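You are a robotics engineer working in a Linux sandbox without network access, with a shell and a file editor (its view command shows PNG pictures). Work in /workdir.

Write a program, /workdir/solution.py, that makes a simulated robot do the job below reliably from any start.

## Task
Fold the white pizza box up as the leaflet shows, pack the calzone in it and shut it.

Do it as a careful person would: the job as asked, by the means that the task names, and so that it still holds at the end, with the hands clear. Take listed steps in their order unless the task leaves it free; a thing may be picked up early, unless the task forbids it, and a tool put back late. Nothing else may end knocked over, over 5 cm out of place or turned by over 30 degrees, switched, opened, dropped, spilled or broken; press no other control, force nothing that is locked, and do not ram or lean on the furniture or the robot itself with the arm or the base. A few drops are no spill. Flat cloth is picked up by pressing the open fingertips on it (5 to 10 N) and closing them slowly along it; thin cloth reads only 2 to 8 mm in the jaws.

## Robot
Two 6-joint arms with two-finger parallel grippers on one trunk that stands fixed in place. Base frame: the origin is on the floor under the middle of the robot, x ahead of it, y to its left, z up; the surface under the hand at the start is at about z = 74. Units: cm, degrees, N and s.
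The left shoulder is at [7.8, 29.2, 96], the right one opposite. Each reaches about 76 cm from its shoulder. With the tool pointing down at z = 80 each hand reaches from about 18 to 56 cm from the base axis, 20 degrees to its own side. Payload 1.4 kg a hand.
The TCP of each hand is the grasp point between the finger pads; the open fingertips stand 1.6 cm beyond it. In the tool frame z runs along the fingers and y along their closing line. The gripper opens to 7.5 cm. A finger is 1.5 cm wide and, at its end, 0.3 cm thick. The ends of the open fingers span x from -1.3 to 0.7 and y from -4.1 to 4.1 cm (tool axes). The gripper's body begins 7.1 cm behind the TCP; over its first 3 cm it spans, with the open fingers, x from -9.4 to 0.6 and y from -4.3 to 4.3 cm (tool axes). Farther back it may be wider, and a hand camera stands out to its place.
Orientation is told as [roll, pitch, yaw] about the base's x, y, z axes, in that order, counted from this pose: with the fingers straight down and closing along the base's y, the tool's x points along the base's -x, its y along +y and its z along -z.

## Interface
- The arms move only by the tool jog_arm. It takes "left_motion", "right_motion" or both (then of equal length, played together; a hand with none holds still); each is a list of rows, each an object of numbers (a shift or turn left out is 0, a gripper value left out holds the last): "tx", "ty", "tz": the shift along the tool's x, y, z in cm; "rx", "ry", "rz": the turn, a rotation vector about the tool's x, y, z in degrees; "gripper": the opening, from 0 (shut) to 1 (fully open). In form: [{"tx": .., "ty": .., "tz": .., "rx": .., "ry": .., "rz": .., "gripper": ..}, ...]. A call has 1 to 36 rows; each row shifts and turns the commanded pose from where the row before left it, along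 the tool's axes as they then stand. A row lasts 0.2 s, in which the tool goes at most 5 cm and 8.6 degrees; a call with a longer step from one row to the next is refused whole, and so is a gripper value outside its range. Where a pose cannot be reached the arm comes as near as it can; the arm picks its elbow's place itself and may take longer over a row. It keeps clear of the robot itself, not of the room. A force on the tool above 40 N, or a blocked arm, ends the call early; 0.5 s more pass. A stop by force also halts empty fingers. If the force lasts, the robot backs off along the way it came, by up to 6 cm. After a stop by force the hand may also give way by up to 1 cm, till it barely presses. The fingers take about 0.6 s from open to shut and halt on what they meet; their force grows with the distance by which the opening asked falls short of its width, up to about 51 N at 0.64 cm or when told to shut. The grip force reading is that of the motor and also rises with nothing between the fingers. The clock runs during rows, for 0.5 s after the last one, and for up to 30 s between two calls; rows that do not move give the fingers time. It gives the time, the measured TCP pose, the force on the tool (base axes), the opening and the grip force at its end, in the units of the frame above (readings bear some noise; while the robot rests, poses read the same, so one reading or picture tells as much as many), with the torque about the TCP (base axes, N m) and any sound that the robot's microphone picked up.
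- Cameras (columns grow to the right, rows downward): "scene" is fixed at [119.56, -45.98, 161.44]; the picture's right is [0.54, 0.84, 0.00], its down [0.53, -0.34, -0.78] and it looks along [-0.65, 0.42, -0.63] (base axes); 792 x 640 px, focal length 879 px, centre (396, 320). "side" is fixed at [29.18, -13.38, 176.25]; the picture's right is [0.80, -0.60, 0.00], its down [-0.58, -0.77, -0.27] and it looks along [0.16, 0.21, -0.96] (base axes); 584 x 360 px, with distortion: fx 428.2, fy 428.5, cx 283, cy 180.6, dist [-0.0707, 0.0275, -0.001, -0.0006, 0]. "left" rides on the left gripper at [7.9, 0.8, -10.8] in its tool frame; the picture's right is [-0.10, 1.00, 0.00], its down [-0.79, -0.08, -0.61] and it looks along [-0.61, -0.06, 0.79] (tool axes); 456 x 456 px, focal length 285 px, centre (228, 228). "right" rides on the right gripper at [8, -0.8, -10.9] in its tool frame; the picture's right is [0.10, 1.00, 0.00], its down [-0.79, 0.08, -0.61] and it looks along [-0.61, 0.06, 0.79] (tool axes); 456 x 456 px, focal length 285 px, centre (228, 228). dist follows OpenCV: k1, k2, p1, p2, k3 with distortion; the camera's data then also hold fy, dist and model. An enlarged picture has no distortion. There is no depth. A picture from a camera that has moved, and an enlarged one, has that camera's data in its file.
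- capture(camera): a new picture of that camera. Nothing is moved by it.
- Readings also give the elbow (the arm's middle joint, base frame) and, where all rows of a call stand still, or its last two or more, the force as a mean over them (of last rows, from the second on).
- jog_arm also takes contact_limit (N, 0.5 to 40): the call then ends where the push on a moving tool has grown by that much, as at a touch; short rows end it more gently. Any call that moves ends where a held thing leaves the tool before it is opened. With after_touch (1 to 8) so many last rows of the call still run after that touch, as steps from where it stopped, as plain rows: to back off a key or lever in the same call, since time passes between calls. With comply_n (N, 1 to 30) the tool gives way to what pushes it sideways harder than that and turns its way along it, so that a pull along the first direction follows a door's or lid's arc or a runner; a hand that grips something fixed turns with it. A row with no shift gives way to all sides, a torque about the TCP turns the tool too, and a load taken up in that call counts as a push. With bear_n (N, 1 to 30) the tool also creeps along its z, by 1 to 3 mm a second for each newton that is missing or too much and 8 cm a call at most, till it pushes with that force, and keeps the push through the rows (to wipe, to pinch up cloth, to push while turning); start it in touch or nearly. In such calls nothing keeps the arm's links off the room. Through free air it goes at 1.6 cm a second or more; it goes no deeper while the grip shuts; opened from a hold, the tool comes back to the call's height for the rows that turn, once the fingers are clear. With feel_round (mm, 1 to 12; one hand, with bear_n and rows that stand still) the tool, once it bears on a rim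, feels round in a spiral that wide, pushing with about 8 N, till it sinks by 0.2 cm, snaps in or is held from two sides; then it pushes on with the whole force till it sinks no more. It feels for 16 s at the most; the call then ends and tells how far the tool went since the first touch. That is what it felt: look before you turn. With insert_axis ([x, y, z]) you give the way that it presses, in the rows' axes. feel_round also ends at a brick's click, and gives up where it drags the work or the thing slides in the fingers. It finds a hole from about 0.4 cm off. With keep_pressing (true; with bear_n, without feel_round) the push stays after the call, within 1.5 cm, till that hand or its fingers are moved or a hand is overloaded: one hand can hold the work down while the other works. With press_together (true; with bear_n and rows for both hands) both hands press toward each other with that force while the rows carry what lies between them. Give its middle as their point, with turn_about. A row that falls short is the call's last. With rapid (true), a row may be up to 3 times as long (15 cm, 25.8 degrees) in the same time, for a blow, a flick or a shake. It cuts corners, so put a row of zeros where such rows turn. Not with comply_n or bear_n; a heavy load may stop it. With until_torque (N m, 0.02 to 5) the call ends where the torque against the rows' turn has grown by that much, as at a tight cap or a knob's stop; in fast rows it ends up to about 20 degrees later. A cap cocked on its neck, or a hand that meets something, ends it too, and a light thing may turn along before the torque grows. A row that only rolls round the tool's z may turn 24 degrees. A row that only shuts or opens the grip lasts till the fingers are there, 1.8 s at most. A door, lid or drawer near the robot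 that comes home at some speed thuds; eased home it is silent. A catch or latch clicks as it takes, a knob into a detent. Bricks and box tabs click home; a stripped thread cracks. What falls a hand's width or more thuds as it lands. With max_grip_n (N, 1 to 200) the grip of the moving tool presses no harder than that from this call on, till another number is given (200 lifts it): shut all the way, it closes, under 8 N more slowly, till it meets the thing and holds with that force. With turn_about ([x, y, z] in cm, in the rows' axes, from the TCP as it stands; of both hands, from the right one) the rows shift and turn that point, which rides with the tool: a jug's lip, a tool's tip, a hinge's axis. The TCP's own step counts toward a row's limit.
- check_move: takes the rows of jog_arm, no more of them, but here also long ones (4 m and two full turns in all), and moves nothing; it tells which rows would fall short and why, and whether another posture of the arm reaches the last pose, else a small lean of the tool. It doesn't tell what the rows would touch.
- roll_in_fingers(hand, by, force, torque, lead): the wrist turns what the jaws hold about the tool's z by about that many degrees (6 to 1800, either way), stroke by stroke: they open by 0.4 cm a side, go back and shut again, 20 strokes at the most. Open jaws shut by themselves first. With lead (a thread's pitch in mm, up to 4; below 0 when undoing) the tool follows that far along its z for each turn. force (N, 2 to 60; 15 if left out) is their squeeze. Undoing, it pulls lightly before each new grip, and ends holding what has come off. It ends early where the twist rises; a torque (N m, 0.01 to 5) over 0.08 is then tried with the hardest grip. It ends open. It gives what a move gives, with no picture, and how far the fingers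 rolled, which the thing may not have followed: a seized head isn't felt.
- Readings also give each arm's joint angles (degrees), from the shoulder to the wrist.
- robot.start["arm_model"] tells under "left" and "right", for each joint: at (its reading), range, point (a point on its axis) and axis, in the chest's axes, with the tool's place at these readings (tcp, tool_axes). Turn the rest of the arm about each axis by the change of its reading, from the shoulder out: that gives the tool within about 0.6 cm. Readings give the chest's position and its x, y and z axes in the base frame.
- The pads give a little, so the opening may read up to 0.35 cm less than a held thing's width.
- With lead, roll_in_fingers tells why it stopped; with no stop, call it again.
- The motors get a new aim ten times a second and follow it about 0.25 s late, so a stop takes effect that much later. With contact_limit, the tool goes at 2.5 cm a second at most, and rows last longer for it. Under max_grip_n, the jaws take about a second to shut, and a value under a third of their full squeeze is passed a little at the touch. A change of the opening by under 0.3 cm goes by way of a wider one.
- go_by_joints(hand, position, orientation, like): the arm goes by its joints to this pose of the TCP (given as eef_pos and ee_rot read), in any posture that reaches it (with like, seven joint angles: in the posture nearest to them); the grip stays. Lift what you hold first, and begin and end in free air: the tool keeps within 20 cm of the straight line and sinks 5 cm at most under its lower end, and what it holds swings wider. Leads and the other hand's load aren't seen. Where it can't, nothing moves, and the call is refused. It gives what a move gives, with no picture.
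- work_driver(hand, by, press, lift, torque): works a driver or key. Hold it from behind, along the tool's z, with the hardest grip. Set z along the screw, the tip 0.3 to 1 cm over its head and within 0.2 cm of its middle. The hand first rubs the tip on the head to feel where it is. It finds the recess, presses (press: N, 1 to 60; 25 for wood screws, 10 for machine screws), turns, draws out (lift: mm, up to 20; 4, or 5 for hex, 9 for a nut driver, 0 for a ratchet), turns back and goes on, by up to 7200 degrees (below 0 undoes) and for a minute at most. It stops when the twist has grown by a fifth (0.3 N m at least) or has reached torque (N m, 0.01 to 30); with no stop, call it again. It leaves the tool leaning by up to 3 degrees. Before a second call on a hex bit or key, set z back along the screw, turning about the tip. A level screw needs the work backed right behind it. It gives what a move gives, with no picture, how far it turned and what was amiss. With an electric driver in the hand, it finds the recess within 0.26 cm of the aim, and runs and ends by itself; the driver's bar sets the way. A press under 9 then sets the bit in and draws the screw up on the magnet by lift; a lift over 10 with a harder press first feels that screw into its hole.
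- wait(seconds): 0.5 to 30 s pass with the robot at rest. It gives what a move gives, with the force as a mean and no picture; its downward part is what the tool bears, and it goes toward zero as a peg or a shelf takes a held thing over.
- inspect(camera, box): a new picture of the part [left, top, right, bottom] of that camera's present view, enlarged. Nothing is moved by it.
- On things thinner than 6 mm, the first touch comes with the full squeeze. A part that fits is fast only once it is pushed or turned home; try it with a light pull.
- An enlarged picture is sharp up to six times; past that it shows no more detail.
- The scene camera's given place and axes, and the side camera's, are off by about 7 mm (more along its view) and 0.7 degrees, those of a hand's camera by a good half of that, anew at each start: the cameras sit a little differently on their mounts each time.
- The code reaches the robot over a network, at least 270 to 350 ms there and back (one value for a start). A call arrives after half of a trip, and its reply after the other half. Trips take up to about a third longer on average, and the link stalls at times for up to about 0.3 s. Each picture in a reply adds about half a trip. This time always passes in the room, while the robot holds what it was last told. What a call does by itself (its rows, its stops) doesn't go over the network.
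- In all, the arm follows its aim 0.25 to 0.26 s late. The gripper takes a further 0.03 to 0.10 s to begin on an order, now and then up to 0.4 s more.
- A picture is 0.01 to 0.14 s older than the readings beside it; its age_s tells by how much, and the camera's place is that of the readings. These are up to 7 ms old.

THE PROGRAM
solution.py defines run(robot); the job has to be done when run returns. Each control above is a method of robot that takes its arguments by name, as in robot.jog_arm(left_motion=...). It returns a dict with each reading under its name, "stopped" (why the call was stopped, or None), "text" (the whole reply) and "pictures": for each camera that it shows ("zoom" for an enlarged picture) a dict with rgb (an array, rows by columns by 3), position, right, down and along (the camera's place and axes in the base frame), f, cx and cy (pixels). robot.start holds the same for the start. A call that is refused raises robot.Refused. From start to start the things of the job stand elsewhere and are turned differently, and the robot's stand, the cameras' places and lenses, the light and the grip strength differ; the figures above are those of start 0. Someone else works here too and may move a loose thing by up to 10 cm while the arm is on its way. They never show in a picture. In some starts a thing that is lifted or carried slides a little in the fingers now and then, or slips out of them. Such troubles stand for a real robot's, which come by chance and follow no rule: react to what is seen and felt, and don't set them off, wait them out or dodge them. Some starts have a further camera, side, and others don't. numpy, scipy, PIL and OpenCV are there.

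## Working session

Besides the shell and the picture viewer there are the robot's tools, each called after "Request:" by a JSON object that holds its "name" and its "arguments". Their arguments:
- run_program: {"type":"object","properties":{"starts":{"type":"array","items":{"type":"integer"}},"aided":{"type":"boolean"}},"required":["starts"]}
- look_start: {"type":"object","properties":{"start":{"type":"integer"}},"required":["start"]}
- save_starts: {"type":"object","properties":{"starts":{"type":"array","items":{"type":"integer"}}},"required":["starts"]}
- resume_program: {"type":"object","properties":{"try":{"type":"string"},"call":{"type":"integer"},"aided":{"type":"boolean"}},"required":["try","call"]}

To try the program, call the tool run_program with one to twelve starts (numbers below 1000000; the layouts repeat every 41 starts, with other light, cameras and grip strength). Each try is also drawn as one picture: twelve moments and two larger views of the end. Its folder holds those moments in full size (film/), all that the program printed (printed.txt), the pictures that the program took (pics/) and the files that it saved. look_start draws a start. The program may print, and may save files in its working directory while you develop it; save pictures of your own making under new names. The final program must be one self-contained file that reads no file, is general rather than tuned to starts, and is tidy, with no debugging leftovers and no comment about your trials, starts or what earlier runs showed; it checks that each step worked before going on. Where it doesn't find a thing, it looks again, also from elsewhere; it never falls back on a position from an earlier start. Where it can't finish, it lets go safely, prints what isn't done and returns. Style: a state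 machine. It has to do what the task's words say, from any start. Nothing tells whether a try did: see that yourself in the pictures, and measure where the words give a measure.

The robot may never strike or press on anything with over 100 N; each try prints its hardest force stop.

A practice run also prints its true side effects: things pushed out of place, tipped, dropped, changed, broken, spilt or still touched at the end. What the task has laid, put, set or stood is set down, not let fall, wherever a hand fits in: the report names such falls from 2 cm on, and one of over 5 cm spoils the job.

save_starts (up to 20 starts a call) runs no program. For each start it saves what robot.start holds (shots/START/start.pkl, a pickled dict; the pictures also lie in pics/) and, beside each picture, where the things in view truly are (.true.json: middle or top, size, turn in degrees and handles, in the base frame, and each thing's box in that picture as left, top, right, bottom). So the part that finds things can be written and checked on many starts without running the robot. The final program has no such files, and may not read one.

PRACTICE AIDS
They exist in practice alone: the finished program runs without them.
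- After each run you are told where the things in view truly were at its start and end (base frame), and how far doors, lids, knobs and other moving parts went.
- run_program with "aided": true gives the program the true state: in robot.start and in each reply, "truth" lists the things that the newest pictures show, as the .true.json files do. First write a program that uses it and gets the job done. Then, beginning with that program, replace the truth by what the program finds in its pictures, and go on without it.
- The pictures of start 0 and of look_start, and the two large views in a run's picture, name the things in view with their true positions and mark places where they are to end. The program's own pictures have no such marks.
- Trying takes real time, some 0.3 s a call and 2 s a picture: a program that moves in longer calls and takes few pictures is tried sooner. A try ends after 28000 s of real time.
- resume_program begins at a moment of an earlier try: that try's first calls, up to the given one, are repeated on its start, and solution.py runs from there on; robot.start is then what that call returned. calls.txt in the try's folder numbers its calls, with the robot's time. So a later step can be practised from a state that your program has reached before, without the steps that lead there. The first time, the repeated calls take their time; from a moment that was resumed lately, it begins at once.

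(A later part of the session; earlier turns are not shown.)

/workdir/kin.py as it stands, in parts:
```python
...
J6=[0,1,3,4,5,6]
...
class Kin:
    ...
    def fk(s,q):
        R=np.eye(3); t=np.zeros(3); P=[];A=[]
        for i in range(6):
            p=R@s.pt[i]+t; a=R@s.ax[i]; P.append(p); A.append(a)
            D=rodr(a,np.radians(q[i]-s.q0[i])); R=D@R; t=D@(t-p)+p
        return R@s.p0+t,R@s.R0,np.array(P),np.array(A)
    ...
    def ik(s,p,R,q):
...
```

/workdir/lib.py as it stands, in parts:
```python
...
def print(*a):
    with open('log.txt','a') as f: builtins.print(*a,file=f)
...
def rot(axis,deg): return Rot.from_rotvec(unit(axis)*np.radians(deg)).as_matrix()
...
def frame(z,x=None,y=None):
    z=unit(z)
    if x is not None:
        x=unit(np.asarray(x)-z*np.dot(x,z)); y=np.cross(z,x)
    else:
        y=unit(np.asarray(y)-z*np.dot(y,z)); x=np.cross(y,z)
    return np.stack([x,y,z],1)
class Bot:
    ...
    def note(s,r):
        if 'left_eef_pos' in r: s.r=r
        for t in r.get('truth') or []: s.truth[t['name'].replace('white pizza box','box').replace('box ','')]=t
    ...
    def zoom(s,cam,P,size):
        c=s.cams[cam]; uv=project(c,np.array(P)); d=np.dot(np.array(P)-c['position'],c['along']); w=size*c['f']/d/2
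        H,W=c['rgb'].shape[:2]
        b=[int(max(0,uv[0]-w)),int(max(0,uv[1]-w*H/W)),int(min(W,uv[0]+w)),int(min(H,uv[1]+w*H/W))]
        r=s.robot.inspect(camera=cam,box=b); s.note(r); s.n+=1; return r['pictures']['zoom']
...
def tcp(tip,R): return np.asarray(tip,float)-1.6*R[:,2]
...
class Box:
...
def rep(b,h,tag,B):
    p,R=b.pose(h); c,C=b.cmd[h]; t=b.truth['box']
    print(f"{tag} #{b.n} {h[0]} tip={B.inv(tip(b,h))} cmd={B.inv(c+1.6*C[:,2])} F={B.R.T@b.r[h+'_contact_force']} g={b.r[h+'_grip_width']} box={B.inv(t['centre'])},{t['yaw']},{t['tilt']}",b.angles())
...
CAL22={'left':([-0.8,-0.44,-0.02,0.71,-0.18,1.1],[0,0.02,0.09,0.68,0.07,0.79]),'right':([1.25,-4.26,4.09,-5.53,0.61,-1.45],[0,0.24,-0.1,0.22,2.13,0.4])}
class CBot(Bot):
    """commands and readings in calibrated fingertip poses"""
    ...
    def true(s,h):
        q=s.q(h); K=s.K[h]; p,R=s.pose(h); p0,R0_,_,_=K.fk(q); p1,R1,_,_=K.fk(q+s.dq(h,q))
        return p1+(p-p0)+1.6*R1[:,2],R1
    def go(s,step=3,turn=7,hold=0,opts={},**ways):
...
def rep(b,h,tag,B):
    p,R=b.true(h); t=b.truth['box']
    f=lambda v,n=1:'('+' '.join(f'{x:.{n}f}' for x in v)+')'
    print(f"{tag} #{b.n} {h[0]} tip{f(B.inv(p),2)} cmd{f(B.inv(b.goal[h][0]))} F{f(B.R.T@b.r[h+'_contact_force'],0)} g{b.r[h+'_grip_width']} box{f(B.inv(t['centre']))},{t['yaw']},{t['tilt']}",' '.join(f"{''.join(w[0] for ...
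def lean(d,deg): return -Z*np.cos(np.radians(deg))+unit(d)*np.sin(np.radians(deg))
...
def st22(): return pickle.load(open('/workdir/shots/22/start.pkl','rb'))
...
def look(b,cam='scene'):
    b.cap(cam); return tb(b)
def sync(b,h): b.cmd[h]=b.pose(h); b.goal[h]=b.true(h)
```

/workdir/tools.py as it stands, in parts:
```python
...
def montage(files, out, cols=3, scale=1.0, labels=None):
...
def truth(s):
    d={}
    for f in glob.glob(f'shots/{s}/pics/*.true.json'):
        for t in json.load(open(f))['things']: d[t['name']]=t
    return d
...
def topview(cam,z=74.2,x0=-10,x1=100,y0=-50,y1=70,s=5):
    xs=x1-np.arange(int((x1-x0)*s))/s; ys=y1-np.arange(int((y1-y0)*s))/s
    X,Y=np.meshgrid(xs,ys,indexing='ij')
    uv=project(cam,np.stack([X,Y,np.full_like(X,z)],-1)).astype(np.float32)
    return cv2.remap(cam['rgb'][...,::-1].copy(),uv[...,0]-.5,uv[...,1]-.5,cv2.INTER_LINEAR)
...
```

View /workdir/v/m0.png

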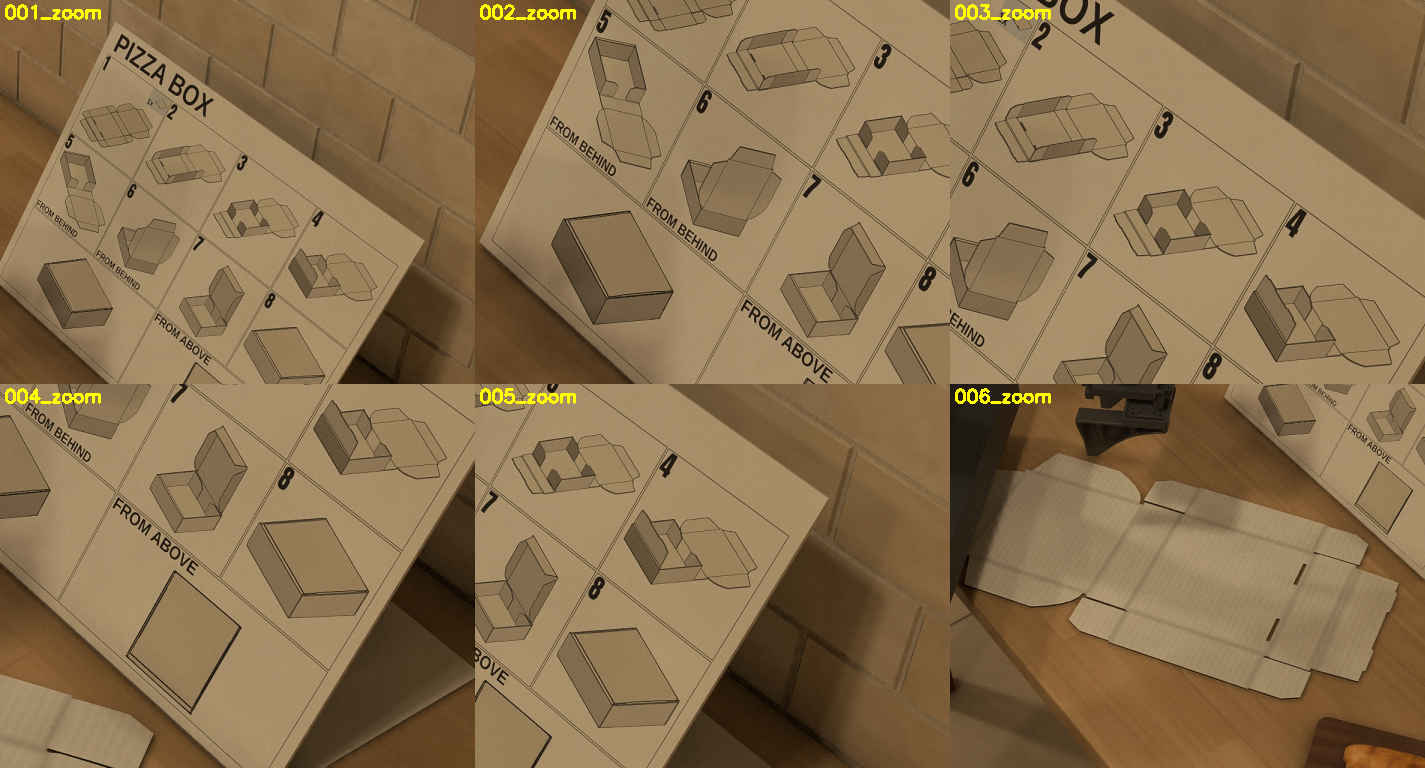

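View /workdir/v/m.png

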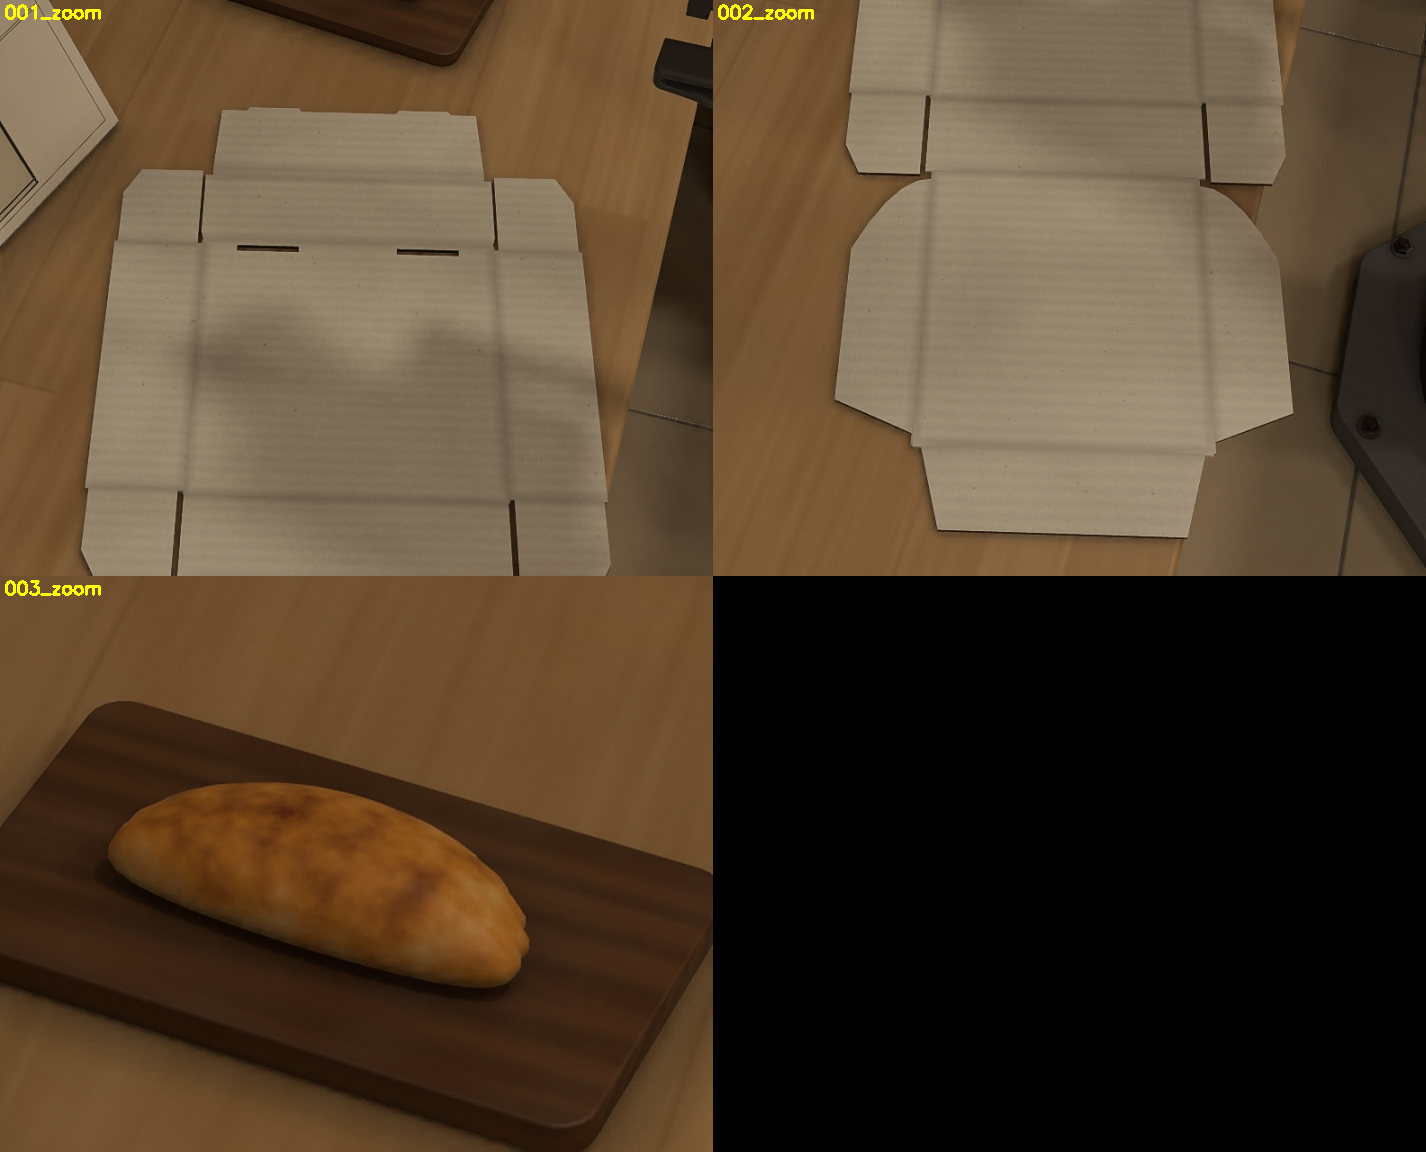

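```bash
cd /workdir && cat > lay.py <<'E'
from tools import *; from lib import *
ims=[]
for s in range(30):
    st=pickle.load(open(f'shots/{s}/start.pkl','rb')); t=truth(s)
    x0,x1,y0,y1,k=-10,90,-45,60,2.6
    im=topview(st['pictures']['scene'],74.2,x0,x1,y0,y1,k)
    px=lambda p:(int((y1-p[1])*k),int((x1-p[0])*k))
    for y in (30,-30): cv2.circle(im,px((6,y)),int(48*k),(0,255,0),1); cv2.circle(im,px((6,y)),3,(0,255,0),-1)
    cv2.line(im,px((11,40)),px((11,-40)),(255,0,0),1)
    b=t['white pizza box']; B=Box(b['centre'],b['yaw'])
    o=[B(*p) for p in [(-8.4,-20.5),(8.4,-20.5),(8.8,-14.8),(14,-14.8),(14,14.8),(8.5,14.8),(12.7,20),(12.7,29.4),(6.5,36.2),(-6.5,36.2),(-12.7,29.4),(-12.7,20),(-8.5,14.8),(-14,14.8),(-14,-14.8),(-8.8,-14.8)]]
    cv2.polylines(im,[np.array([px(p) for p in o])],True,(0,0,255),1)
    ims.append(im); print(s,b['centre'][:2],b['yaw'],t['calzone']['centre'][:2],t['calzone']['yaw'],[n for n in t if 'pizza' not in n and n!='calzone'], 'side' in st['pictures'])
montage(ims,'v/m.png',6,1,list(range(30)))
E
python3 lay.py; python3 -c "
from lib import *
st=st22(); K=Kin(st,'right'); print(K.lim); print(K.pt); print(K.ax); print(K.q0, K.p0)
for ln in (-45,-30,-15,0,15,30,45,60,90):
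  for z in (74,80,95):
    ok=[]
    for r in range(8,80):
        R=frame(lean([1,0,0],ln),y=[0,1,0]); q,e=K.ik(tcp([6+r,-30,z],R),R,[0,40,90,30,90,0]); 
        if e>.1: q,e=K.ik(tcp([6+r,-30,z],R),R,K.q0)
        if e<.1: ok.append(r)
    print(ln,z,ok[:1],ok[-1:])
"
```

```text
(no output)
```

View /workdir/v/m.png

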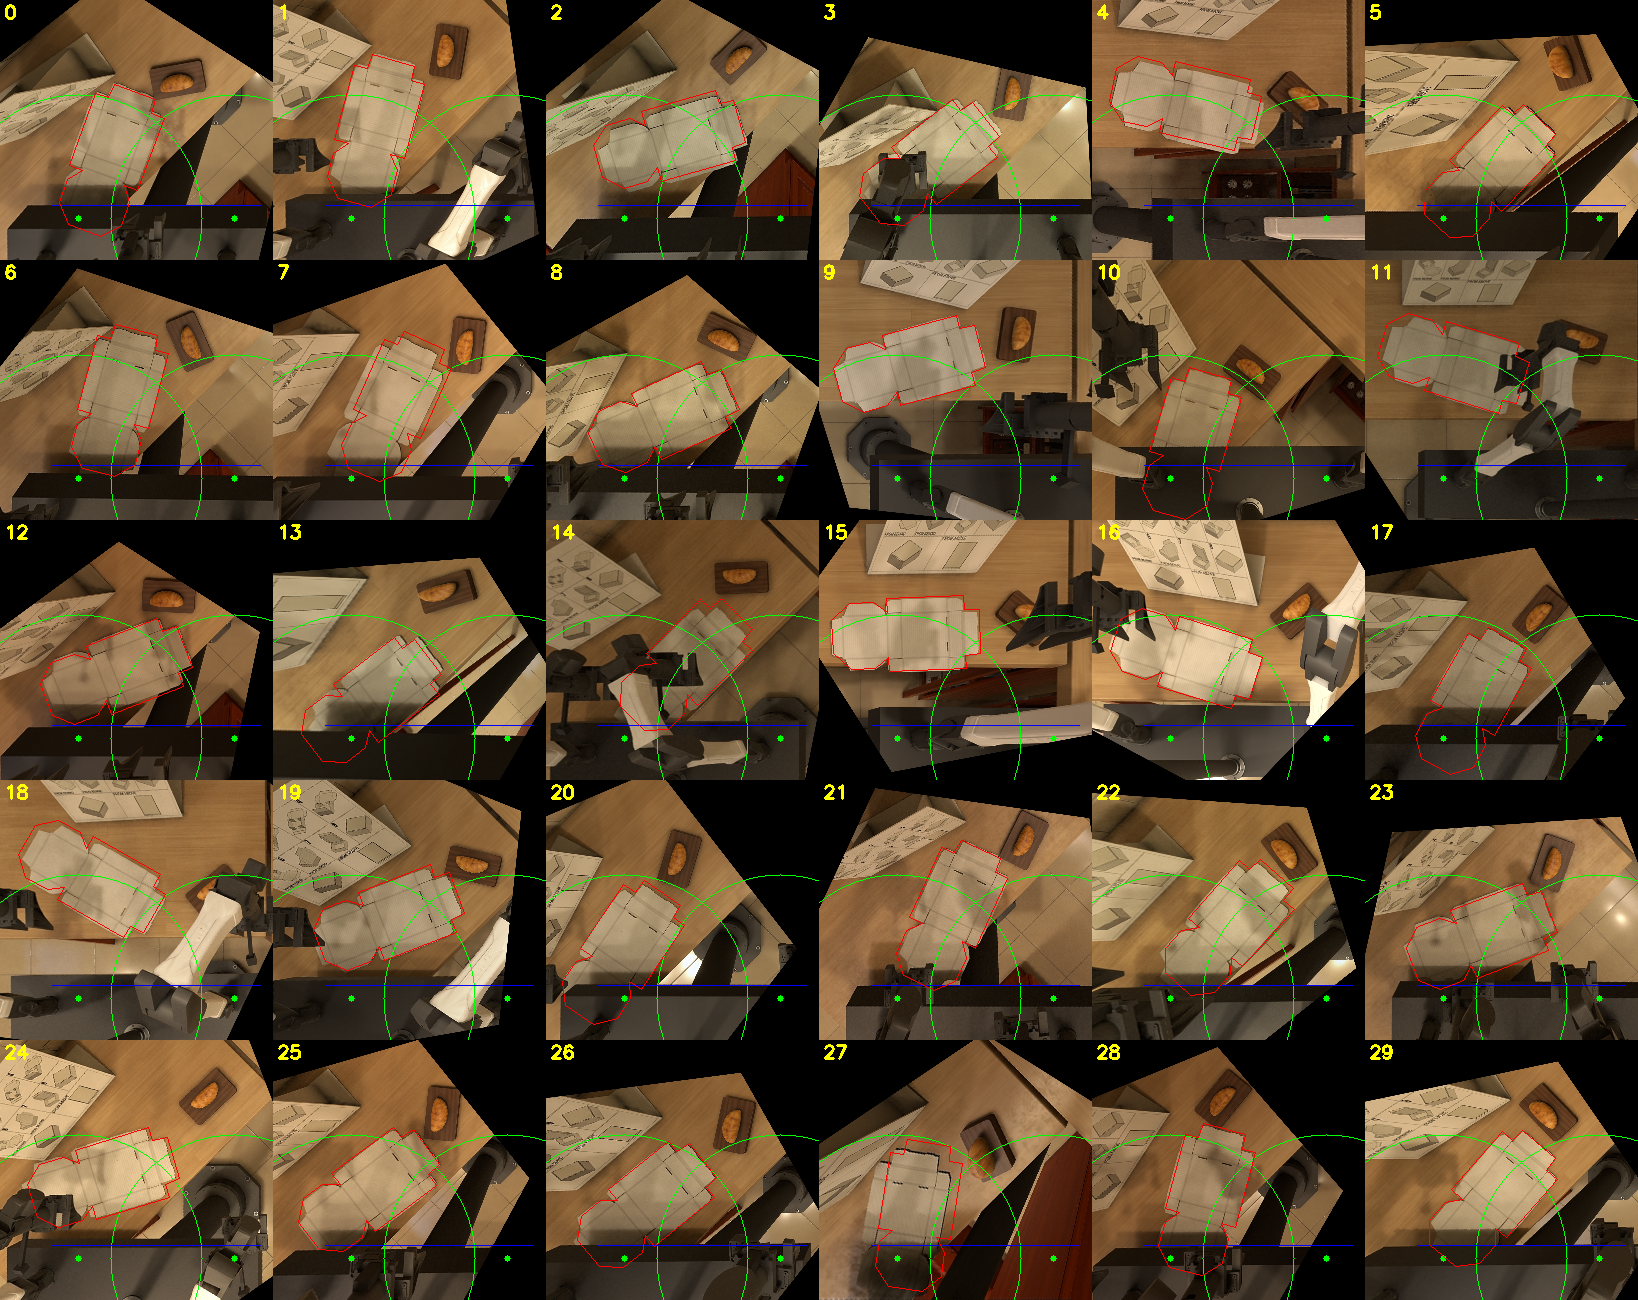

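```bash
cd /workdir && cat log.txt; rm log.txt
```

```text
0 [35.4, 15.1] 70.0 [58.7, -9.1] -80.0 ['serving board'] True
1 [46.9, 19.1] 75.0 [69.1, -7.4] 170.0 [] True
2 [37.8, 5.1] 16.0 [70.5, -13.7] -47.0 [] True
3 [31.5, 11.8] 38.0 [53.4, -13.2] 169.0 [] True
4 [49.2, 16.6] -13.0 [53.8, -17.3] -132.0 [] True
5 [29.2, 7.2] 46.0 [66.6, -18.5] 19.0 [] True
6 [43.2, 12.7] 75.0 [60.4, -13.2] 24.0 [] True
7 [40.4, 10.2] 66.0 [59.2, -16.7] -6.0 [] True
8 [32.0, 7.9] 24.0 [60.7, -10.1] -115.0 [] True
9 [51.3, 17.8] 15.0 [60.4, -15.1] 172.0 [] True
10 [26.8, 20.2] 74.0 [47.1, -1.3] -128.0 [] True
11 [48.7, 18.7] -17.0 [59.5, -19.1] 72.0 [] True
12 [33.7, 8.3] 21.0 [60.5, -4.8] -93.0 [] True
13 [24.7, 16.4] 38.0 [61.5, -6.5] 107.0 [] True
14 [39.2, 1.1] 45.0 [70.5, -17.0] 92.0 [] True
15 [46.3, 18.6] 2.0 [52.7, -19.8] -129.0 ['serving board'] True
16 [35.1, 16.4] -17.0 [54.6, -19.5] 132.0 [] True
17 [26.8, 15.2] 61.0 [53.9, -8.3] -40.0 [] True
18 [48.8, 18.2] -30.0 [48.1, -22.5] 129.0 ['serving board'] True
19 [39.1, 8.4] 21.0 [57.7, -17.8] 77.0 [] True
20 [29.6, 26.7] 56.0 [60.6, 8.0] 164.0 [] True
21 [44.7, 6.4] 65.0 [66.9, -17.8] 153.0 [] True
22 [38.5, 2.6] 48.0 [62.6, -18.0] -144.0 [] True
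23 [32.0, 8.1] 21.0 [57.7, -12.4] 161.0 [] True
24 [38.6, 12.9] 17.0 [67.9, -21.3] 134.0 [] True
25 [36.4, 17.2] 37.0 [62.0, -4.8] 174.0 [] True
26 [30.8, 15.5] 39.0 [57.1, -13.2] -12.0 [] True
27 [30.1, 21.0] 81.0 [53.0, -9.0] 26.0 [] True
28 [35.9, 14.4] 75.0 [67.5, 8.9] -39.0 [] True
29 [34.4, 6.4] 49.0 [62.2, -11.1] -137.0 [] True
[[-148.  173.]
 [ -88.  118.]
 [   2.  175.]
 [ -88.   88.]
 [   2.  178.]
 [-118.  118.]]
[[  6.   -29.99  91.89]
 [  7.81 -29.14  95.98]
 [ 10.18 -28.04 122.25]
 [ 32.95 -17.39 124.27]
 [ 36.51 -15.73 116.86]
 [ 32.92 -17.4  113.34]]
[[ 0.    0.    1.  ]
 [-0.42  0.91  0.  ]
 [-0.42  0.91  0.  ]
 [-0.42  0.91  0.  ]
 [-0.91 -0.42  0.  ]
 [-0.    0.   -1.  ]]
[25.04  5.67 93.5  81.   89.88 25.03] [ 28.48 -17.4  100.26]
-45 74 [8] [27]
-45 80 [8] [25]
-45 95 [] []
-30 74 [8] [35]
-30 80 [8] [32]
-30 95 [] []
-15 74 [8] [42]
-15 80 [8] [41]
-15 95 [8] [27]
0 74 [8] [49]
0 80 [8] [48]
0 95 [8] [40]
15 74 [12] [56]
15 80 [8] [55]
15 95 [8] [49]
30 74 [20] [62]
30 80 [9] [62]
30 95 [8] [57]
45 74 [26] [68]
45 80 [24] [68]
45 95 [8] [64]
60 74 [34] [73]
60 80 [31] [73]
60 95 [17] [71]
90 74 [60] [76]
90 80 [58] [78]
90 95 [36] [79]
```

```bash
cd /workdir && cat >> lib.py <<'E'
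def pin(b,h,P,R,n=10,g=0):
    b.go(**{h:[(P+Z*6,R,g)]},opts=dict(max_grip_n=200)); sync(b,h)
    b.go(**{h:[(P+Z*.5,R)]},step=2)
    b.go(**{h:[(P+Z*.5,R)]},hold=5,opts=dict(bear_n=n,keep_pressing=True,insert_axis=[float(x) for x in R.T@-Z]))
def unpin(b,h,up=8):
    sync(b,h); p,R=b.goal[h]; b.go(**{h:[(p+Z*up,R)]}); sync(b,h)
def pinch(b,h,H,d,L,x,roll=30,n=12,z=-3.0):
    R=frame(-Z,x=x); c=H+d*(L+.7-3.75); ax=np.cross(d,Z)
    b.go(**{h:[(c+Z*3,R,1)]},opts=dict(max_grip_n=200)); sync(b,h)
    I=c-d*3.4
    way=[(c+Z*.3,R),(c+Z*z,R),(c+Z*z,R)]+[(c+Z*z,R,0)]*6
    for a in np.arange(3,roll+.1,3):
        Q=rot(ax,a); way.append((I+Q@(c-I)+Z*z,Q@R))
    b.go(**{h:way},step=1.2,opts=dict(max_grip_n=n))
def release(b,h,up=5):
    p,R=b.goal[h]; b.go(**{h:[(p,R,1)]},opts=dict(max_grip_n=200)); t,_=b.true(h)
    b.go(**{h:[(t+Z*up,R)]}); sync(b,h)
def arc(H,d,a,r=4.3,o=0.4):
    a=np.radians(a); return H+d*(r*np.cos(a)+o*np.sin(a))+Z*(.15+r*np.sin(a)-o*np.cos(a))
E
cat > solution.py <<'E'
from sys import path; path.insert(0,'/workdir')
from lib import *
def run(robot):
    b=CBot(robot,st22(),CAL22); B=look(b)
    RR=frame(lean(B.u,25),x=B.v)
    b.go(left=[(B(11,0,12),frame(-Z,x=B.v),1)])
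    pin(b,'right',B(-7,0,.3),RR); B2=look(b); rep(b,'right','pin',B)
    H=B(8.65,0)
    pinch(b,'left',H,B.u,5.33,B.v,roll=30); look(b); rep(b,'left','rolled',B); rep(b,'right','pin',B)
    release(b,'left'); look(b); rep(b,'left','free',B)
    R=frame(lean(-B.u,20),x=B.v)
    b.go(left=[(B(15.5,0,4),R,0)]); sync(b,'left')
    b.go(left=[(B(15.5,0,.1),R),(B(13,0,.2),R)]+[(arc(H,B.u,a,4.4,.4-1.6*min(1,a/80)),R) for a in range(15,91,10)],step=.8); look(b); rep(b,'left','90',B)
    b.go(left=[(arc(H,B.u,a,4.4,-1.2),R) for a in range(95,141,10)],step=.8); look(b); rep(b,'left','135',B); rep(b,'right','pin',B)
    b.go(left=[(arc(H,B.u,a,4.4,-1.2),R) for a in range(145,176,10)],step=.8,hold=3); b.zoom('side',B(6,0,3),36); rep(b,'left','175',B); rep(b,'right','pin',B)
    b.go(left=[(arc(H,B.u,a,4.4,.6),R) for a in range(150,59,-15)],step=1.5); b.zoom('side',B(6,0,3),36); rep(b,'left','off',B)
E
```

```text
(no output)
```

Request:
{"name": "run_program", "arguments": {"starts": [22], "aided": true}}

```text
start 22: the program ran to its end; ended at 44 s after 21 calls; force stops 0; side effects: takeout box is still touched; picture: runs/018_start22/film.png
truly, at the start (base frame, cm): white pizza box middle [38.5, 2.6, 74.1], turned 48.0 degrees; calzone middle [62.6, -18.0, 76.7], turned -144.0 degrees; white pizza box inside top [38.4, 2.7, 74.3], turned 48.0 degrees; white pizza box back wall middle [29.8, 10.5, 74.1], turned to -0.0 degrees (shut 90.0, open 0.0); white pizza box right back ear middle [37.4, 18.9, 74.1], turned to 0.0 degrees (shut 90.0, open 0.0); white pizza box lid middle [21.4, 18.1, 74.1], turned to 0.0 degrees (shut 90.0, open 0.0); white pizza box right lid wing middle [28.1, 26.0, 74.1], turned to 0.0 degrees (shut 90.0, open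 0.0); white pizza box left back ear middle [22.2, 2.1, 74.1], turned to 0.0 degrees (shut 90.0, open 0.0); white pizza box right side middle [46.1, 11.0, 74.1], turned to 0.0 degrees (shut 90.0, open 0.0); white pizza box left lid wing middle [14.2, 10.7, 74.1], turned to 0.0 degrees (shut 90.0, open 0.0); white pizza box left side middle [30.9, -5.8, 74.1], turned to 0.0 degrees (shut 90.0, open 0.0); white pizza box left front ear middle [39.6, -13.7, 74.1], turned to -0.0 degrees (shut 90.0, open 0.0); white pizza box lid flap middle [13.4, 25.4, 74.1], turned to 0.0 degrees (shut 90.0, open 0.0); white pizza box front wall middle [47.3, -5.4, 74.1], turned to -0.0 degrees (shut 90.0, open 0.0); white pizza box right front ear middle [54.8, 3.1, 74.1], turned to -0.0 degrees (shut 90.0, open 0.0); white pizza box wall top middle [49.5, -7.4, 74.1], turned to -0.0 degrees (shut 90.0, open 0.0)
truly, at the end (base frame, cm): white pizza box middle [39.6, 4.4, 74.1], turned 49.0 degrees; calzone middle [62.6, -18.0, 76.7], turned -144.0 degrees; white pizza box inside top [39.5, 4.5, 74.3], turned 49.0 degrees; white pizza box left side middle [32.2, -4.1, 74.2], turned to 0.1 degrees (shut 90.0, open 0.0); white pizza box right side middle [47.1, 12.9, 74.2], turned to 0.0 degrees (shut 90.0, open 0.0); white pizza box left back ear middle [23.4, 3.6, 74.2], turned to 0.1 degrees (shut 90.0, open 0.0); white pizza box left front ear middle [41.1, -11.8, 74.2], turned to 0.0 degrees (shut 90.0, open 0.0); white pizza box right back ear middle [38.2, 20.7, 74.2], turned to 0.1 degrees (shut 90.0, open 0.0); white pizza box right front ear middle [55.9, 5.2, 74.2], turned to 0.0 degrees (shut 90.0, open 0.0); white pizza box back wall middle [30.7, 12.2, 74.1], turned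 to 0.0 degrees (shut 90.0, open 0.0); white pizza box front wall middle [48.6, -3.4, 74.2], turned to 0.0 degrees (shut 90.0, open 0.0); white pizza box wall top middle [50.8, -5.3, 74.2], turned to -0.0 degrees (shut 90.0, open 0.0); white pizza box inner wall middle [53.0, -7.3, 74.2], turned to -0.0 degrees (shut 90.0, open 0.0); white pizza box left lid wing middle [15.2, 12.1, 74.2], turned to 0.0 degrees (shut 90.0, open 0.0); white pizza box right lid wing middle [28.7, 27.6, 74.2], turned to 0.0 degrees (shut 90.0, open 0.0); white pizza box lid middle [22.2, 19.6, 74.2], turned to -0.0 degrees (shut 90.0, open 0.0)
truly, parts that move: white pizza box back wall turns from 90 (shut) to 0 (open) degrees: -0 at the start, -0 to -0 on the way, 0 at the end; white pizza box right back ear turns from 90 (shut) to 0 (open) degrees: 0 at the start, 0 to 0.1 on the way, 0.1 at the end; white pizza box lid turns from 90 (shut) to 0 (open) degrees: 0 at the start, 0 to 0 on the way, -0 at the end; white pizza box right lid wing turns from 90 (shut) to 0 (open) degrees: 0 at the start, 0 to 0 on the way, 0 at the end; white pizza box left back ear turns from 90 (shut) to 0 (open) degrees: 0 at the start, 0 to 0.1 on the way, 0.1 at the end; white pizza box right side turns from 90 (shut) to 0 (open) degrees: 0 at the start, 0 to 0.1 on the way, 0 at the end; white pizza box left lid wing turns from 90 (shut) to 0 (open) degrees: 0 at the start, 0 to 0 on the way, 0 at the end; white pizza box left side turns from 90 (shut) to 0 (open) degrees: 0 at the start, 0 to 0.1 on the way, 0.1 at the end
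```

```bash
cd /workdir && ./lg
```

```text
/workdir/runs/018_start22
pin #6 r tip(-6.08 0.17 0.34) cmd(-7.0 -0.0 0.8) F(-2 -1 8) g0.0 box(1.1 0.2 0.1),48.0,0 
rolled #9 l tip(10.83 -0.63 0.55) cmd(10.5 0.0 -1.3) F(-0 5 7) g0.0 box(1.8 0.3 0.1),49.0,0 
pin #9 r tip(-5.33 0.23 0.31) cmd(-7.0 -0.0 0.8) F(-5 0 12) g0.0 box(1.8 0.3 0.1),49.0,0 
free #12 l tip(13.22 -0.64 7.25) cmd(13.2 -0.6 7.2) F(-1 5 -1) g7.51 box(1.8 0.3 0.1),49.0,0 
  IK short left 0.7 [ 15.85  84.23  10.8   88.    72.17 -27.86]
90 #15 l tip(7.38 1.35 4.51) cmd(7.8 -0.0 4.6) F(2 -4 0) g0.0 box(2.1 0.4 0.1),49.0,0 
135 #17 l tip(4.09 1.43 2.39) cmd(4.7 -0.0 2.4) F(1 1 -0) g0.0 box(2.1 0.4 0.1),49.0,0 
pin #17 r tip(-5.05 0.27 0.33) cmd(-7.0 -0.0 0.8) F(-6 0 12) g0.0 box(2.1 0.4 0.1),49.0,0 
175 #19 l tip(3.65 1.08 0.53) cmd(4.2 -0.0 -0.7) F(3 -6 2) g0.0 box(2.1 0.4 0.1),49.0,0 
pin #19 r tip(-5.04 0.27 0.32) cmd(-7.0 -0.0 0.8) F(-5 -0 11) g0.0 box(2.1 0.4 0.1),49.0,0 
off #21 l tip(10.56 0.98 3.94) cmd(11.4 -0.0 3.7) F(3 -7 -0) g0.0 box(2.1 0.4 0.1),49.0,0 
```

```bash
cd /workdir && cat > solution.py <<'E'
from sys import path; path.insert(0,'/workdir')
from lib import *
def run(robot):
    b=CBot(robot,st22(),CAL22); B=look(b); D=[]
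    def rec(h,tag): D.append((h,tag,b.cmd[h],{k:v for k,v in b.r.items() if k not in('pictures','truth')}))
    for h,P,R in (('left',B(18,5,0),frame(-Z,x=B.v)),('left',B(18,0,0),frame(lean(-B.v,25),x=B.v)),('right',B(-4,-25,0),frame(lean(B.u,20),x=B.v))):
        b.go(**{h:[(P+Z*8,R,0)]}); rec(h,'air')
        b.go(**{h:[(P+Z*1,R,0)]},hold=2); rec(h,'air')
        for z in (-1,-2,-3):
            b.go(**{h:[(P+Z*z,R)]},step=1,hold=2); rec(h,f'z{z}')
        b.note(robot.wait(seconds=5)); rec(h,'wait')
        for d in (B.u,-B.u,B.v,-B.v):
            b.go(**{h:[(P+Z*-3+d*1.5,R)]},step=1,hold=2); rec(h,'side')
        b.go(**{h:[(P+Z*8,R,0)]},hold=2); rec(h,'air')
        b.note(robot.wait(seconds=5)); rec(h,'wait')
    pickle.dump(D,open('d.pkl','wb'))
E
```

```text
(no output)
```

Request:
{"name": "run_program", "arguments": {"starts": [22], "aided": true}}

```text
start 22: the program ran to its end; ended at 90 s after 37 calls; force stops 0; side effects: none; picture: runs/019_start22/film.png
truly, at the start (base frame, cm): white pizza box middle [38.5, 2.6, 74.1], turned 48.0 degrees; calzone middle [62.6, -18.0, 76.7], turned -144.0 degrees; white pizza box inside top [38.4, 2.7, 74.3], turned 48.0 degrees; white pizza box back wall middle [29.8, 10.5, 74.1], turned to -0.0 degrees (shut 90.0, open 0.0); white pizza box right back ear middle [37.4, 18.9, 74.1], turned to 0.0 degrees (shut 90.0, open 0.0); white pizza box lid middle [21.4, 18.1, 74.1], turned to 0.0 degrees (shut 90.0, open 0.0); white pizza box right lid wing middle [28.1, 26.0, 74.1], turned to 0.0 degrees (shut 90.0, open 0.0); white pizza box left back ear middle [22.2, 2.1, 74.1], turned to 0.0 degrees (shut 90.0, open 0.0); white pizza box right side middle [46.1, 11.0, 74.1],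 turned to 0.0 degrees (shut 90.0, open 0.0); white pizza box left lid wing middle [14.2, 10.7, 74.1], turned to 0.0 degrees (shut 90.0, open 0.0); white pizza box left side middle [30.9, -5.8, 74.1], turned to 0.0 degrees (shut 90.0, open 0.0); white pizza box left front ear middle [39.6, -13.7, 74.1], turned to -0.0 degrees (shut 90.0, open 0.0); white pizza box lid flap middle [13.4, 25.4, 74.1], turned to 0.0 degrees (shut 90.0, open 0.0); white pizza box front wall middle [47.3, -5.4, 74.1], turned to -0.0 degrees (shut 90.0, open 0.0); white pizza box right front ear middle [54.8, 3.1, 74.1], turned to -0.0 degrees (shut 90.0, open 0.0); white pizza box wall top middle [49.5, -7.4, 74.1], turned to -0.0 degrees (shut 90.0, open 0.0)
truly, at the end (base frame, cm): white pizza box middle [38.5, 2.6, 74.1], turned 48.0 degrees; calzone middle [63.8, -17.3, 76.7], turned -145.0 degrees; white pizza box inside top [38.4, 2.7, 74.3], turned 48.0 degrees; white pizza box right side middle [46.1, 11.0, 74.1], turned to 0.0 degrees (shut 90.0, open 0.0); white pizza box inner wall middle [51.7, -9.3, 74.1], turned to -0.0 degrees (shut 90.0, open 0.0); serving board middle [63.8, -17.3, 74.6], turned 125.0 degrees; white pizza box wall top middle [49.5, -7.4, 74.1], turned to -0.0 degrees (shut 90.0, open 0.0); white pizza box right back ear middle [37.4, 18.9, 74.1], turned to 0.0 degrees (shut 90.0, open 0.0); white pizza box right front ear middle [54.8, 3.1, 74.1], turned to -0.0 degrees (shut 90.0, open 0.0); white pizza box left front ear middle [39.6, -13.7, 74.1], turned to -0.0 degrees (shut 90.0, open 0.0); white pizza box front wall middle [47.3, -5.4, 74.1], turned to -0.0 degrees (shut 90.0, open 0.0); white pizza box back wall middle [29.8, 10.5, 74.1], turned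 to -0.0 degrees (shut 90.0, open 0.0); pizza box leaflet middle [52.0, 40.0, 87.3], turned -45.0 degrees; white pizza box right lid wing middle [28.1, 26.0, 74.1], turned to 0.0 degrees (shut 90.0, open 0.0); white pizza box left side middle [30.9, -5.8, 74.1], turned to 0.0 degrees (shut 90.0, open 0.0); white pizza box lid middle [21.4, 18.1, 74.1], turned to 0.0 degrees (shut 90.0, open 0.0)
truly, parts that move: white pizza box back wall turns from 90 (shut) to 0 (open) degrees: -0 at the start, -0 to -0 on the way, -0 at the end; white pizza box right back ear turns from 90 (shut) to 0 (open) degrees: 0 at the start, 0 to 0 on the way, 0 at the end; white pizza box lid turns from 90 (shut) to 0 (open) degrees: 0 at the start, 0 to 0 on the way, 0 at the end; white pizza box right lid wing turns from 90 (shut) to 0 (open) degrees: 0 at the start, 0 to 0 on the way, 0 at the end; white pizza box left back ear turns from 90 (shut) to 0 (open) degrees: 0 at the start, 0 to 0 on the way, 0 at the end; white pizza box right side turns from 90 (shut) to 0 (open) degrees: 0 at the start, 0 to 0 on the way, 0 at the end; white pizza box left lid wing turns from 90 (shut) to 0 (open) degrees: 0 at the start, 0 to 0 on the way, 0 at the end; white pizza box left side turns from 90 (shut) to 0 (open) degrees: 0 at the start, 0 to 0 on the way, 0 at the end
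```

```bash
cd /workdir && ./lg; cat > a3.py <<'E'
from lib import *; import glob; from builtins import print
D=pickle.load(open(sorted(glob.glob('runs/*/d.pkl'))[-1],'rb')); st=st22()
X=[];Y=[]
for h,tag,(c,C),r in D:
    K=Kin(st,h); q=np.array(r[h+'_joint angles'])[J6]; p,R,P,A=K.fk(q)
    qc,e=K.ik(c+p-r[h+'_eef_pos'],C,q); J=np.vstack([np.cross(A,p-P).T/100,A.T])
    tau=-J.T@np.r_[r[h+'_contact_force'],r[h+'_wrist_torque']]
    print(h[0],tag,'dq',qc-q,'tau',tau,'F',r[h+'_contact_force'],'dp',c-r[h+'_eef_pos']); X.append(qc-q); Y.append(tau)
X=np.array(X);Y=np.array(Y); k=(X*Y).sum(0)/(X*X).sum(0); print('k Nm/deg',k.round(3),'Nm/rad',k*57.3,(Y-X*k).std(0))
E
python3 a3.py
```

```text
/workdir/runs/019_start22
l air dq [-0.27  0.37 -0.33  0.04 -0.22 -0.1 ] tau [-0.03 -1.02 -1.8  -1.3   0.06 -0.19] F [-5.2, 1.2, -0.8] dp [ 0.11  0.12 -0.15]
l air dq [-0.18  0.55 -0.11  0.07 -0.22 -0.11] tau [-0.31  0.71  0.26 -0.14  0.07 -0.08] F [-0.5, -0.7, 1.9] dp [-0.12  0.12 -0.36]
l z-1 dq [-0.18  1.35  0.09 -1.11 -0.22 -0.12] tau [ 0.37  1.9   0.8  -0.24 -0.26 -0.02] F [-0.1, 0.8, 4.8] dp [-0.05  0.1  -1.06]
l z-2 dq [-0.22  2.42  0.32 -2.42 -0.22 -0.15] tau [ 0.01  2.71  0.5  -0.99 -0.12 -0.03] F [-2.9, 0.9, 8.1] dp [-0.05  0.13 -1.99]
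l z-3 dq [-0.21  3.63  0.35 -3.65 -0.22 -0.25] tau [-0.27  3.67  0.49 -1.55 -0.03 -0.1 ] F [-4.7, 0.7, 11.4] dp [-0.04  0.13 -2.93]
l wait dq [-0.21  3.53  0.53 -3.84 -0.22 -0.25] tau [ 0.23  3.16  0.27 -1.48 -0.24 -0.05] F [-4.3, 1.8, 10.1] dp [-0.04  0.13 -2.93]
l side dq [-1.07  3.45  0.43 -5.06  1.28 -1.01] tau [-1.05  3.76  0.66 -1.42  0.24 -0.2 ] F [-4.9, -1.2, 11.2] dp [ 0.87  1.04 -2.91]
l side dq [ 0.43  3.15  1.39 -3.41 -1.82  0.6 ] tau [ 0.29  3.89  1.04 -1.13 -0.31 -0.02] F [-2.5, 1.4, 11.2] dp [-0.93 -0.62 -2.95]
l side dq [-0.86  3.29  1.72 -2.46 -0.02 -0.59] tau [-1.09  5.72  3.34  0.15  0.14 -0.05] F [1.5, -3.1, 13.1] dp [-1.08  1.05 -2.99]
l side dq [ 0.21  3.32  0.27 -6.18 -0.42  0.18] tau [ 0.03  3.3   0.36 -1.51 -0.13 -0.06] F [-4.4, 1.4, 10.2] dp [ 1.   -0.65 -2.95]
l air dq [-0.11 -0.18 -0.63  0.3  -0.42 -0.15] tau [-0.   -0.21 -0.13 -0.    0.02 -0.01] F [-0.1, 0.0, -0.5] dp [ 0.23 -0.1   0.36]
l wait dq [-0.11  0.   -0.84  0.52 -0.42 -0.05] tau [-0.1  -0.2  -0.29 -0.16  0.02 -0.03] F [-0.9, 0.0, -0.3] dp [ 0.2  -0.1   0.32]
l air dq [-0.08 -0.19  0.14 -0.21 -0.02  0.19] tau [ 0.51  0.46  1.89  1.39 -0.18  0.15] F [6.3, -0.9, -0.6] dp [0.05 0.03 0.1 ]
l air dq [-0.11  0.58 -0.02 -0.16 -0.13  0.06] tau [ 0.08  0.71  0.55  0.19  0.01 -0.  ] F [0.5, 0.0, 1.4] dp [-0.09  0.08 -0.42]
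l z-1 dq [-0.05  1.79  0.15 -1.63 -0.15  0.02] tau [-0.39  2.88  1.04 -0.1   0.18 -0.02] F [-2.5, 0.0, 7.5] dp [-0.08  0.02 -1.29]
l z-2 dq [-0.08  3.12  0.24 -3.03 -0.16 -0.01] tau [-0.33  3.77  1.13 -0.37  0.21 -0.09] F [-3.8, 0.5, 10.4] dp [-0.07  0.04 -2.22]
l z-3 dq [ 0.    4.42  0.34 -4.42  0.14 -0.02] tau [ 0.27  5.35  1.32 -0.73  0.02 -0.04] F [-5.9, 2.6, 15.2] dp [-0.08  0.06 -3.13]
l wait dq [ 0.03  4.44  0.21 -4.22  0.25  0.  ] tau [-0.08  5.52  1.01 -1.    0.19 -0.1 ] F [-7.6, 2.4, 16.2] dp [-0.08  0.07 -3.12]
l side dq [-0.41  4.51  0.05 -5.33  2.22 -1.44] tau [-0.72  5.41  0.53 -1.4   0.56 -0.32] F [-9.5, 1.3, 16.5] dp [ 0.8   0.91 -3.1 ]
l side dq [ 0.99  3.97  1.25 -4.11 -0.53  0.25] tau [ 0.85  6.32  2.42 -0.13 -0.09  0.04] F [-3.7, 3.3, 16.5] dp [-1.   -0.71 -3.18]
l side dq [-0.19  3.81  1.01 -1.9   1.19 -0.97] tau [-0.12  5.32  2.23  0.07  0.21 -0.12] F [-3.1, 0.6, 13.7] dp [-1.13  0.9  -3.2 ]
l side dq [ 0.72  4.75  0.04 -7.14  0.49 -0.36] tau [ 0.94  5.77  0.55 -1.61 -0.09 -0.07] F [-9.0, 5.2, 17.6] dp [ 0.95 -0.73 -3.1 ]
l air dq [ 0.08 -0.31 -0.19  0.35  0.17 -0.15] tau [-0.19 -0.13 -0.28 -0.15  0.07 -0.  ] F [-0.9, -0.1, -0.2] dp [ 0.04 -0.02  0.3 ]
l wait dq [ 0.07 -0.25 -0.24  0.44  0.16 -0.16] tau [ 0.08 -0.2  -0.21 -0.08 -0.02 -0.03] F [-0.3, 0.2, -0.4] dp [ 0.02 -0.01  0.27]
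r air dq [-0.37  0.63 -0.44 -0.66 -0.28  0.23] tau [-0.31 -0.85 -0.88 -0.42 -0.04  0.12] F [-1.8, 0.1, -1.4] dp [ 0.43 -0.19 -0.24]
r air dq [-0.22  0.35  0.42 -0.53 -0.27 -0.01] tau [-0.2   0.14 -0.04 -0.11  0.1  -0.  ] F [-0.5, 0.3, 0.5] dp [-0.12 -0.12 -0.41]
r z-1 dq [-0.2   1.79  0.68 -2.16  0.22 -0.09] tau [-0.31  1.45 -0.06 -0.71  0.34  0.1 ] F [-3.4, -0.3, 4.6] dp [-0.15 -0.24 -1.7 ]
r z-2 dq [ 0.01  2.84  0.7  -3.04  1.22 -0.09] tau [ 0.12  3.2   0.85 -0.65  0.53  0.01] F [-3.3, -1.1, 8.4] dp [-0.2  -0.34 -2.66]
r z-3 dq [ 0.25  3.83  0.97 -4.42  2.03 -0.05] tau [ 0.52  3.96  0.48 -1.27  0.56  0.12] F [-6.6, -2.7, 11.3] dp [-0.23 -0.35 -3.63]
r wait dq [ 0.27  3.81  0.92 -4.15  2.23 -0.03] tau [ 0.27  4.25  0.65 -1.25  0.73  0.09] F [-6.6, -2.2, 11.9] dp [-0.29 -0.39 -3.63]
r side dq [ 0.74  3.26  1.42 -3.73  2.65  0.03] tau [ 0.66  4.48  1.12 -0.93  0.65  0.06] F [-5.3, -2.7, 11.5] dp [-0.61 -0.12 -3.54]
r side dq [-0.66  2.22  2.34  1.34  4.   -1.65] tau [-0.34  4.5   2.87  0.76  0.84 -0.29] F [1.7, 1.2, 8.6] dp [-2.55 -1.87 -3.46]
r side dq [ 1.14  2.79  1.67  0.86  3.2  -0.38] tau [ 1.36  4.73  2.09  0.03  0.48 -0.07] F [-1.9, -3.2, 10.6] dp [-2.49 -0.15 -3.48]
r side dq [-0.61  3.14  0.58 -1.39  4.77 -0.89] tau [-0.99  3.41  0.57 -0.91  1.02 -0.04] F [-5.6, 0.7, 9.2] dp [-0.67 -1.86 -3.49]
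r air dq [ 0.33 -0.16 -0.68  0.56  0.52  0.33] tau [ 0.09 -0.55 -0.53 -0.21 -0.1   0.09] F [-1.0, -0.5, -1.0] dp [0.14 0.16 0.36]
r wait dq [ 0.29 -0.26 -0.41  0.31  0.51  0.29] tau [ 0.61 -0.18  0.05  0.15 -0.2   0.01] F [0.7, -1.1, -0.6] dp [0.13 0.13 0.33]
k Nm/deg [1.02 1.23 1.25 0.24 0.22 0.16] Nm/rad [58.63 70.7  71.59 13.93 12.42  9.41] [0.24 0.76 0.65 0.47 0.15 0.07]cut: /workdir/runs/019_start22/log.txt: No such file or directory
```

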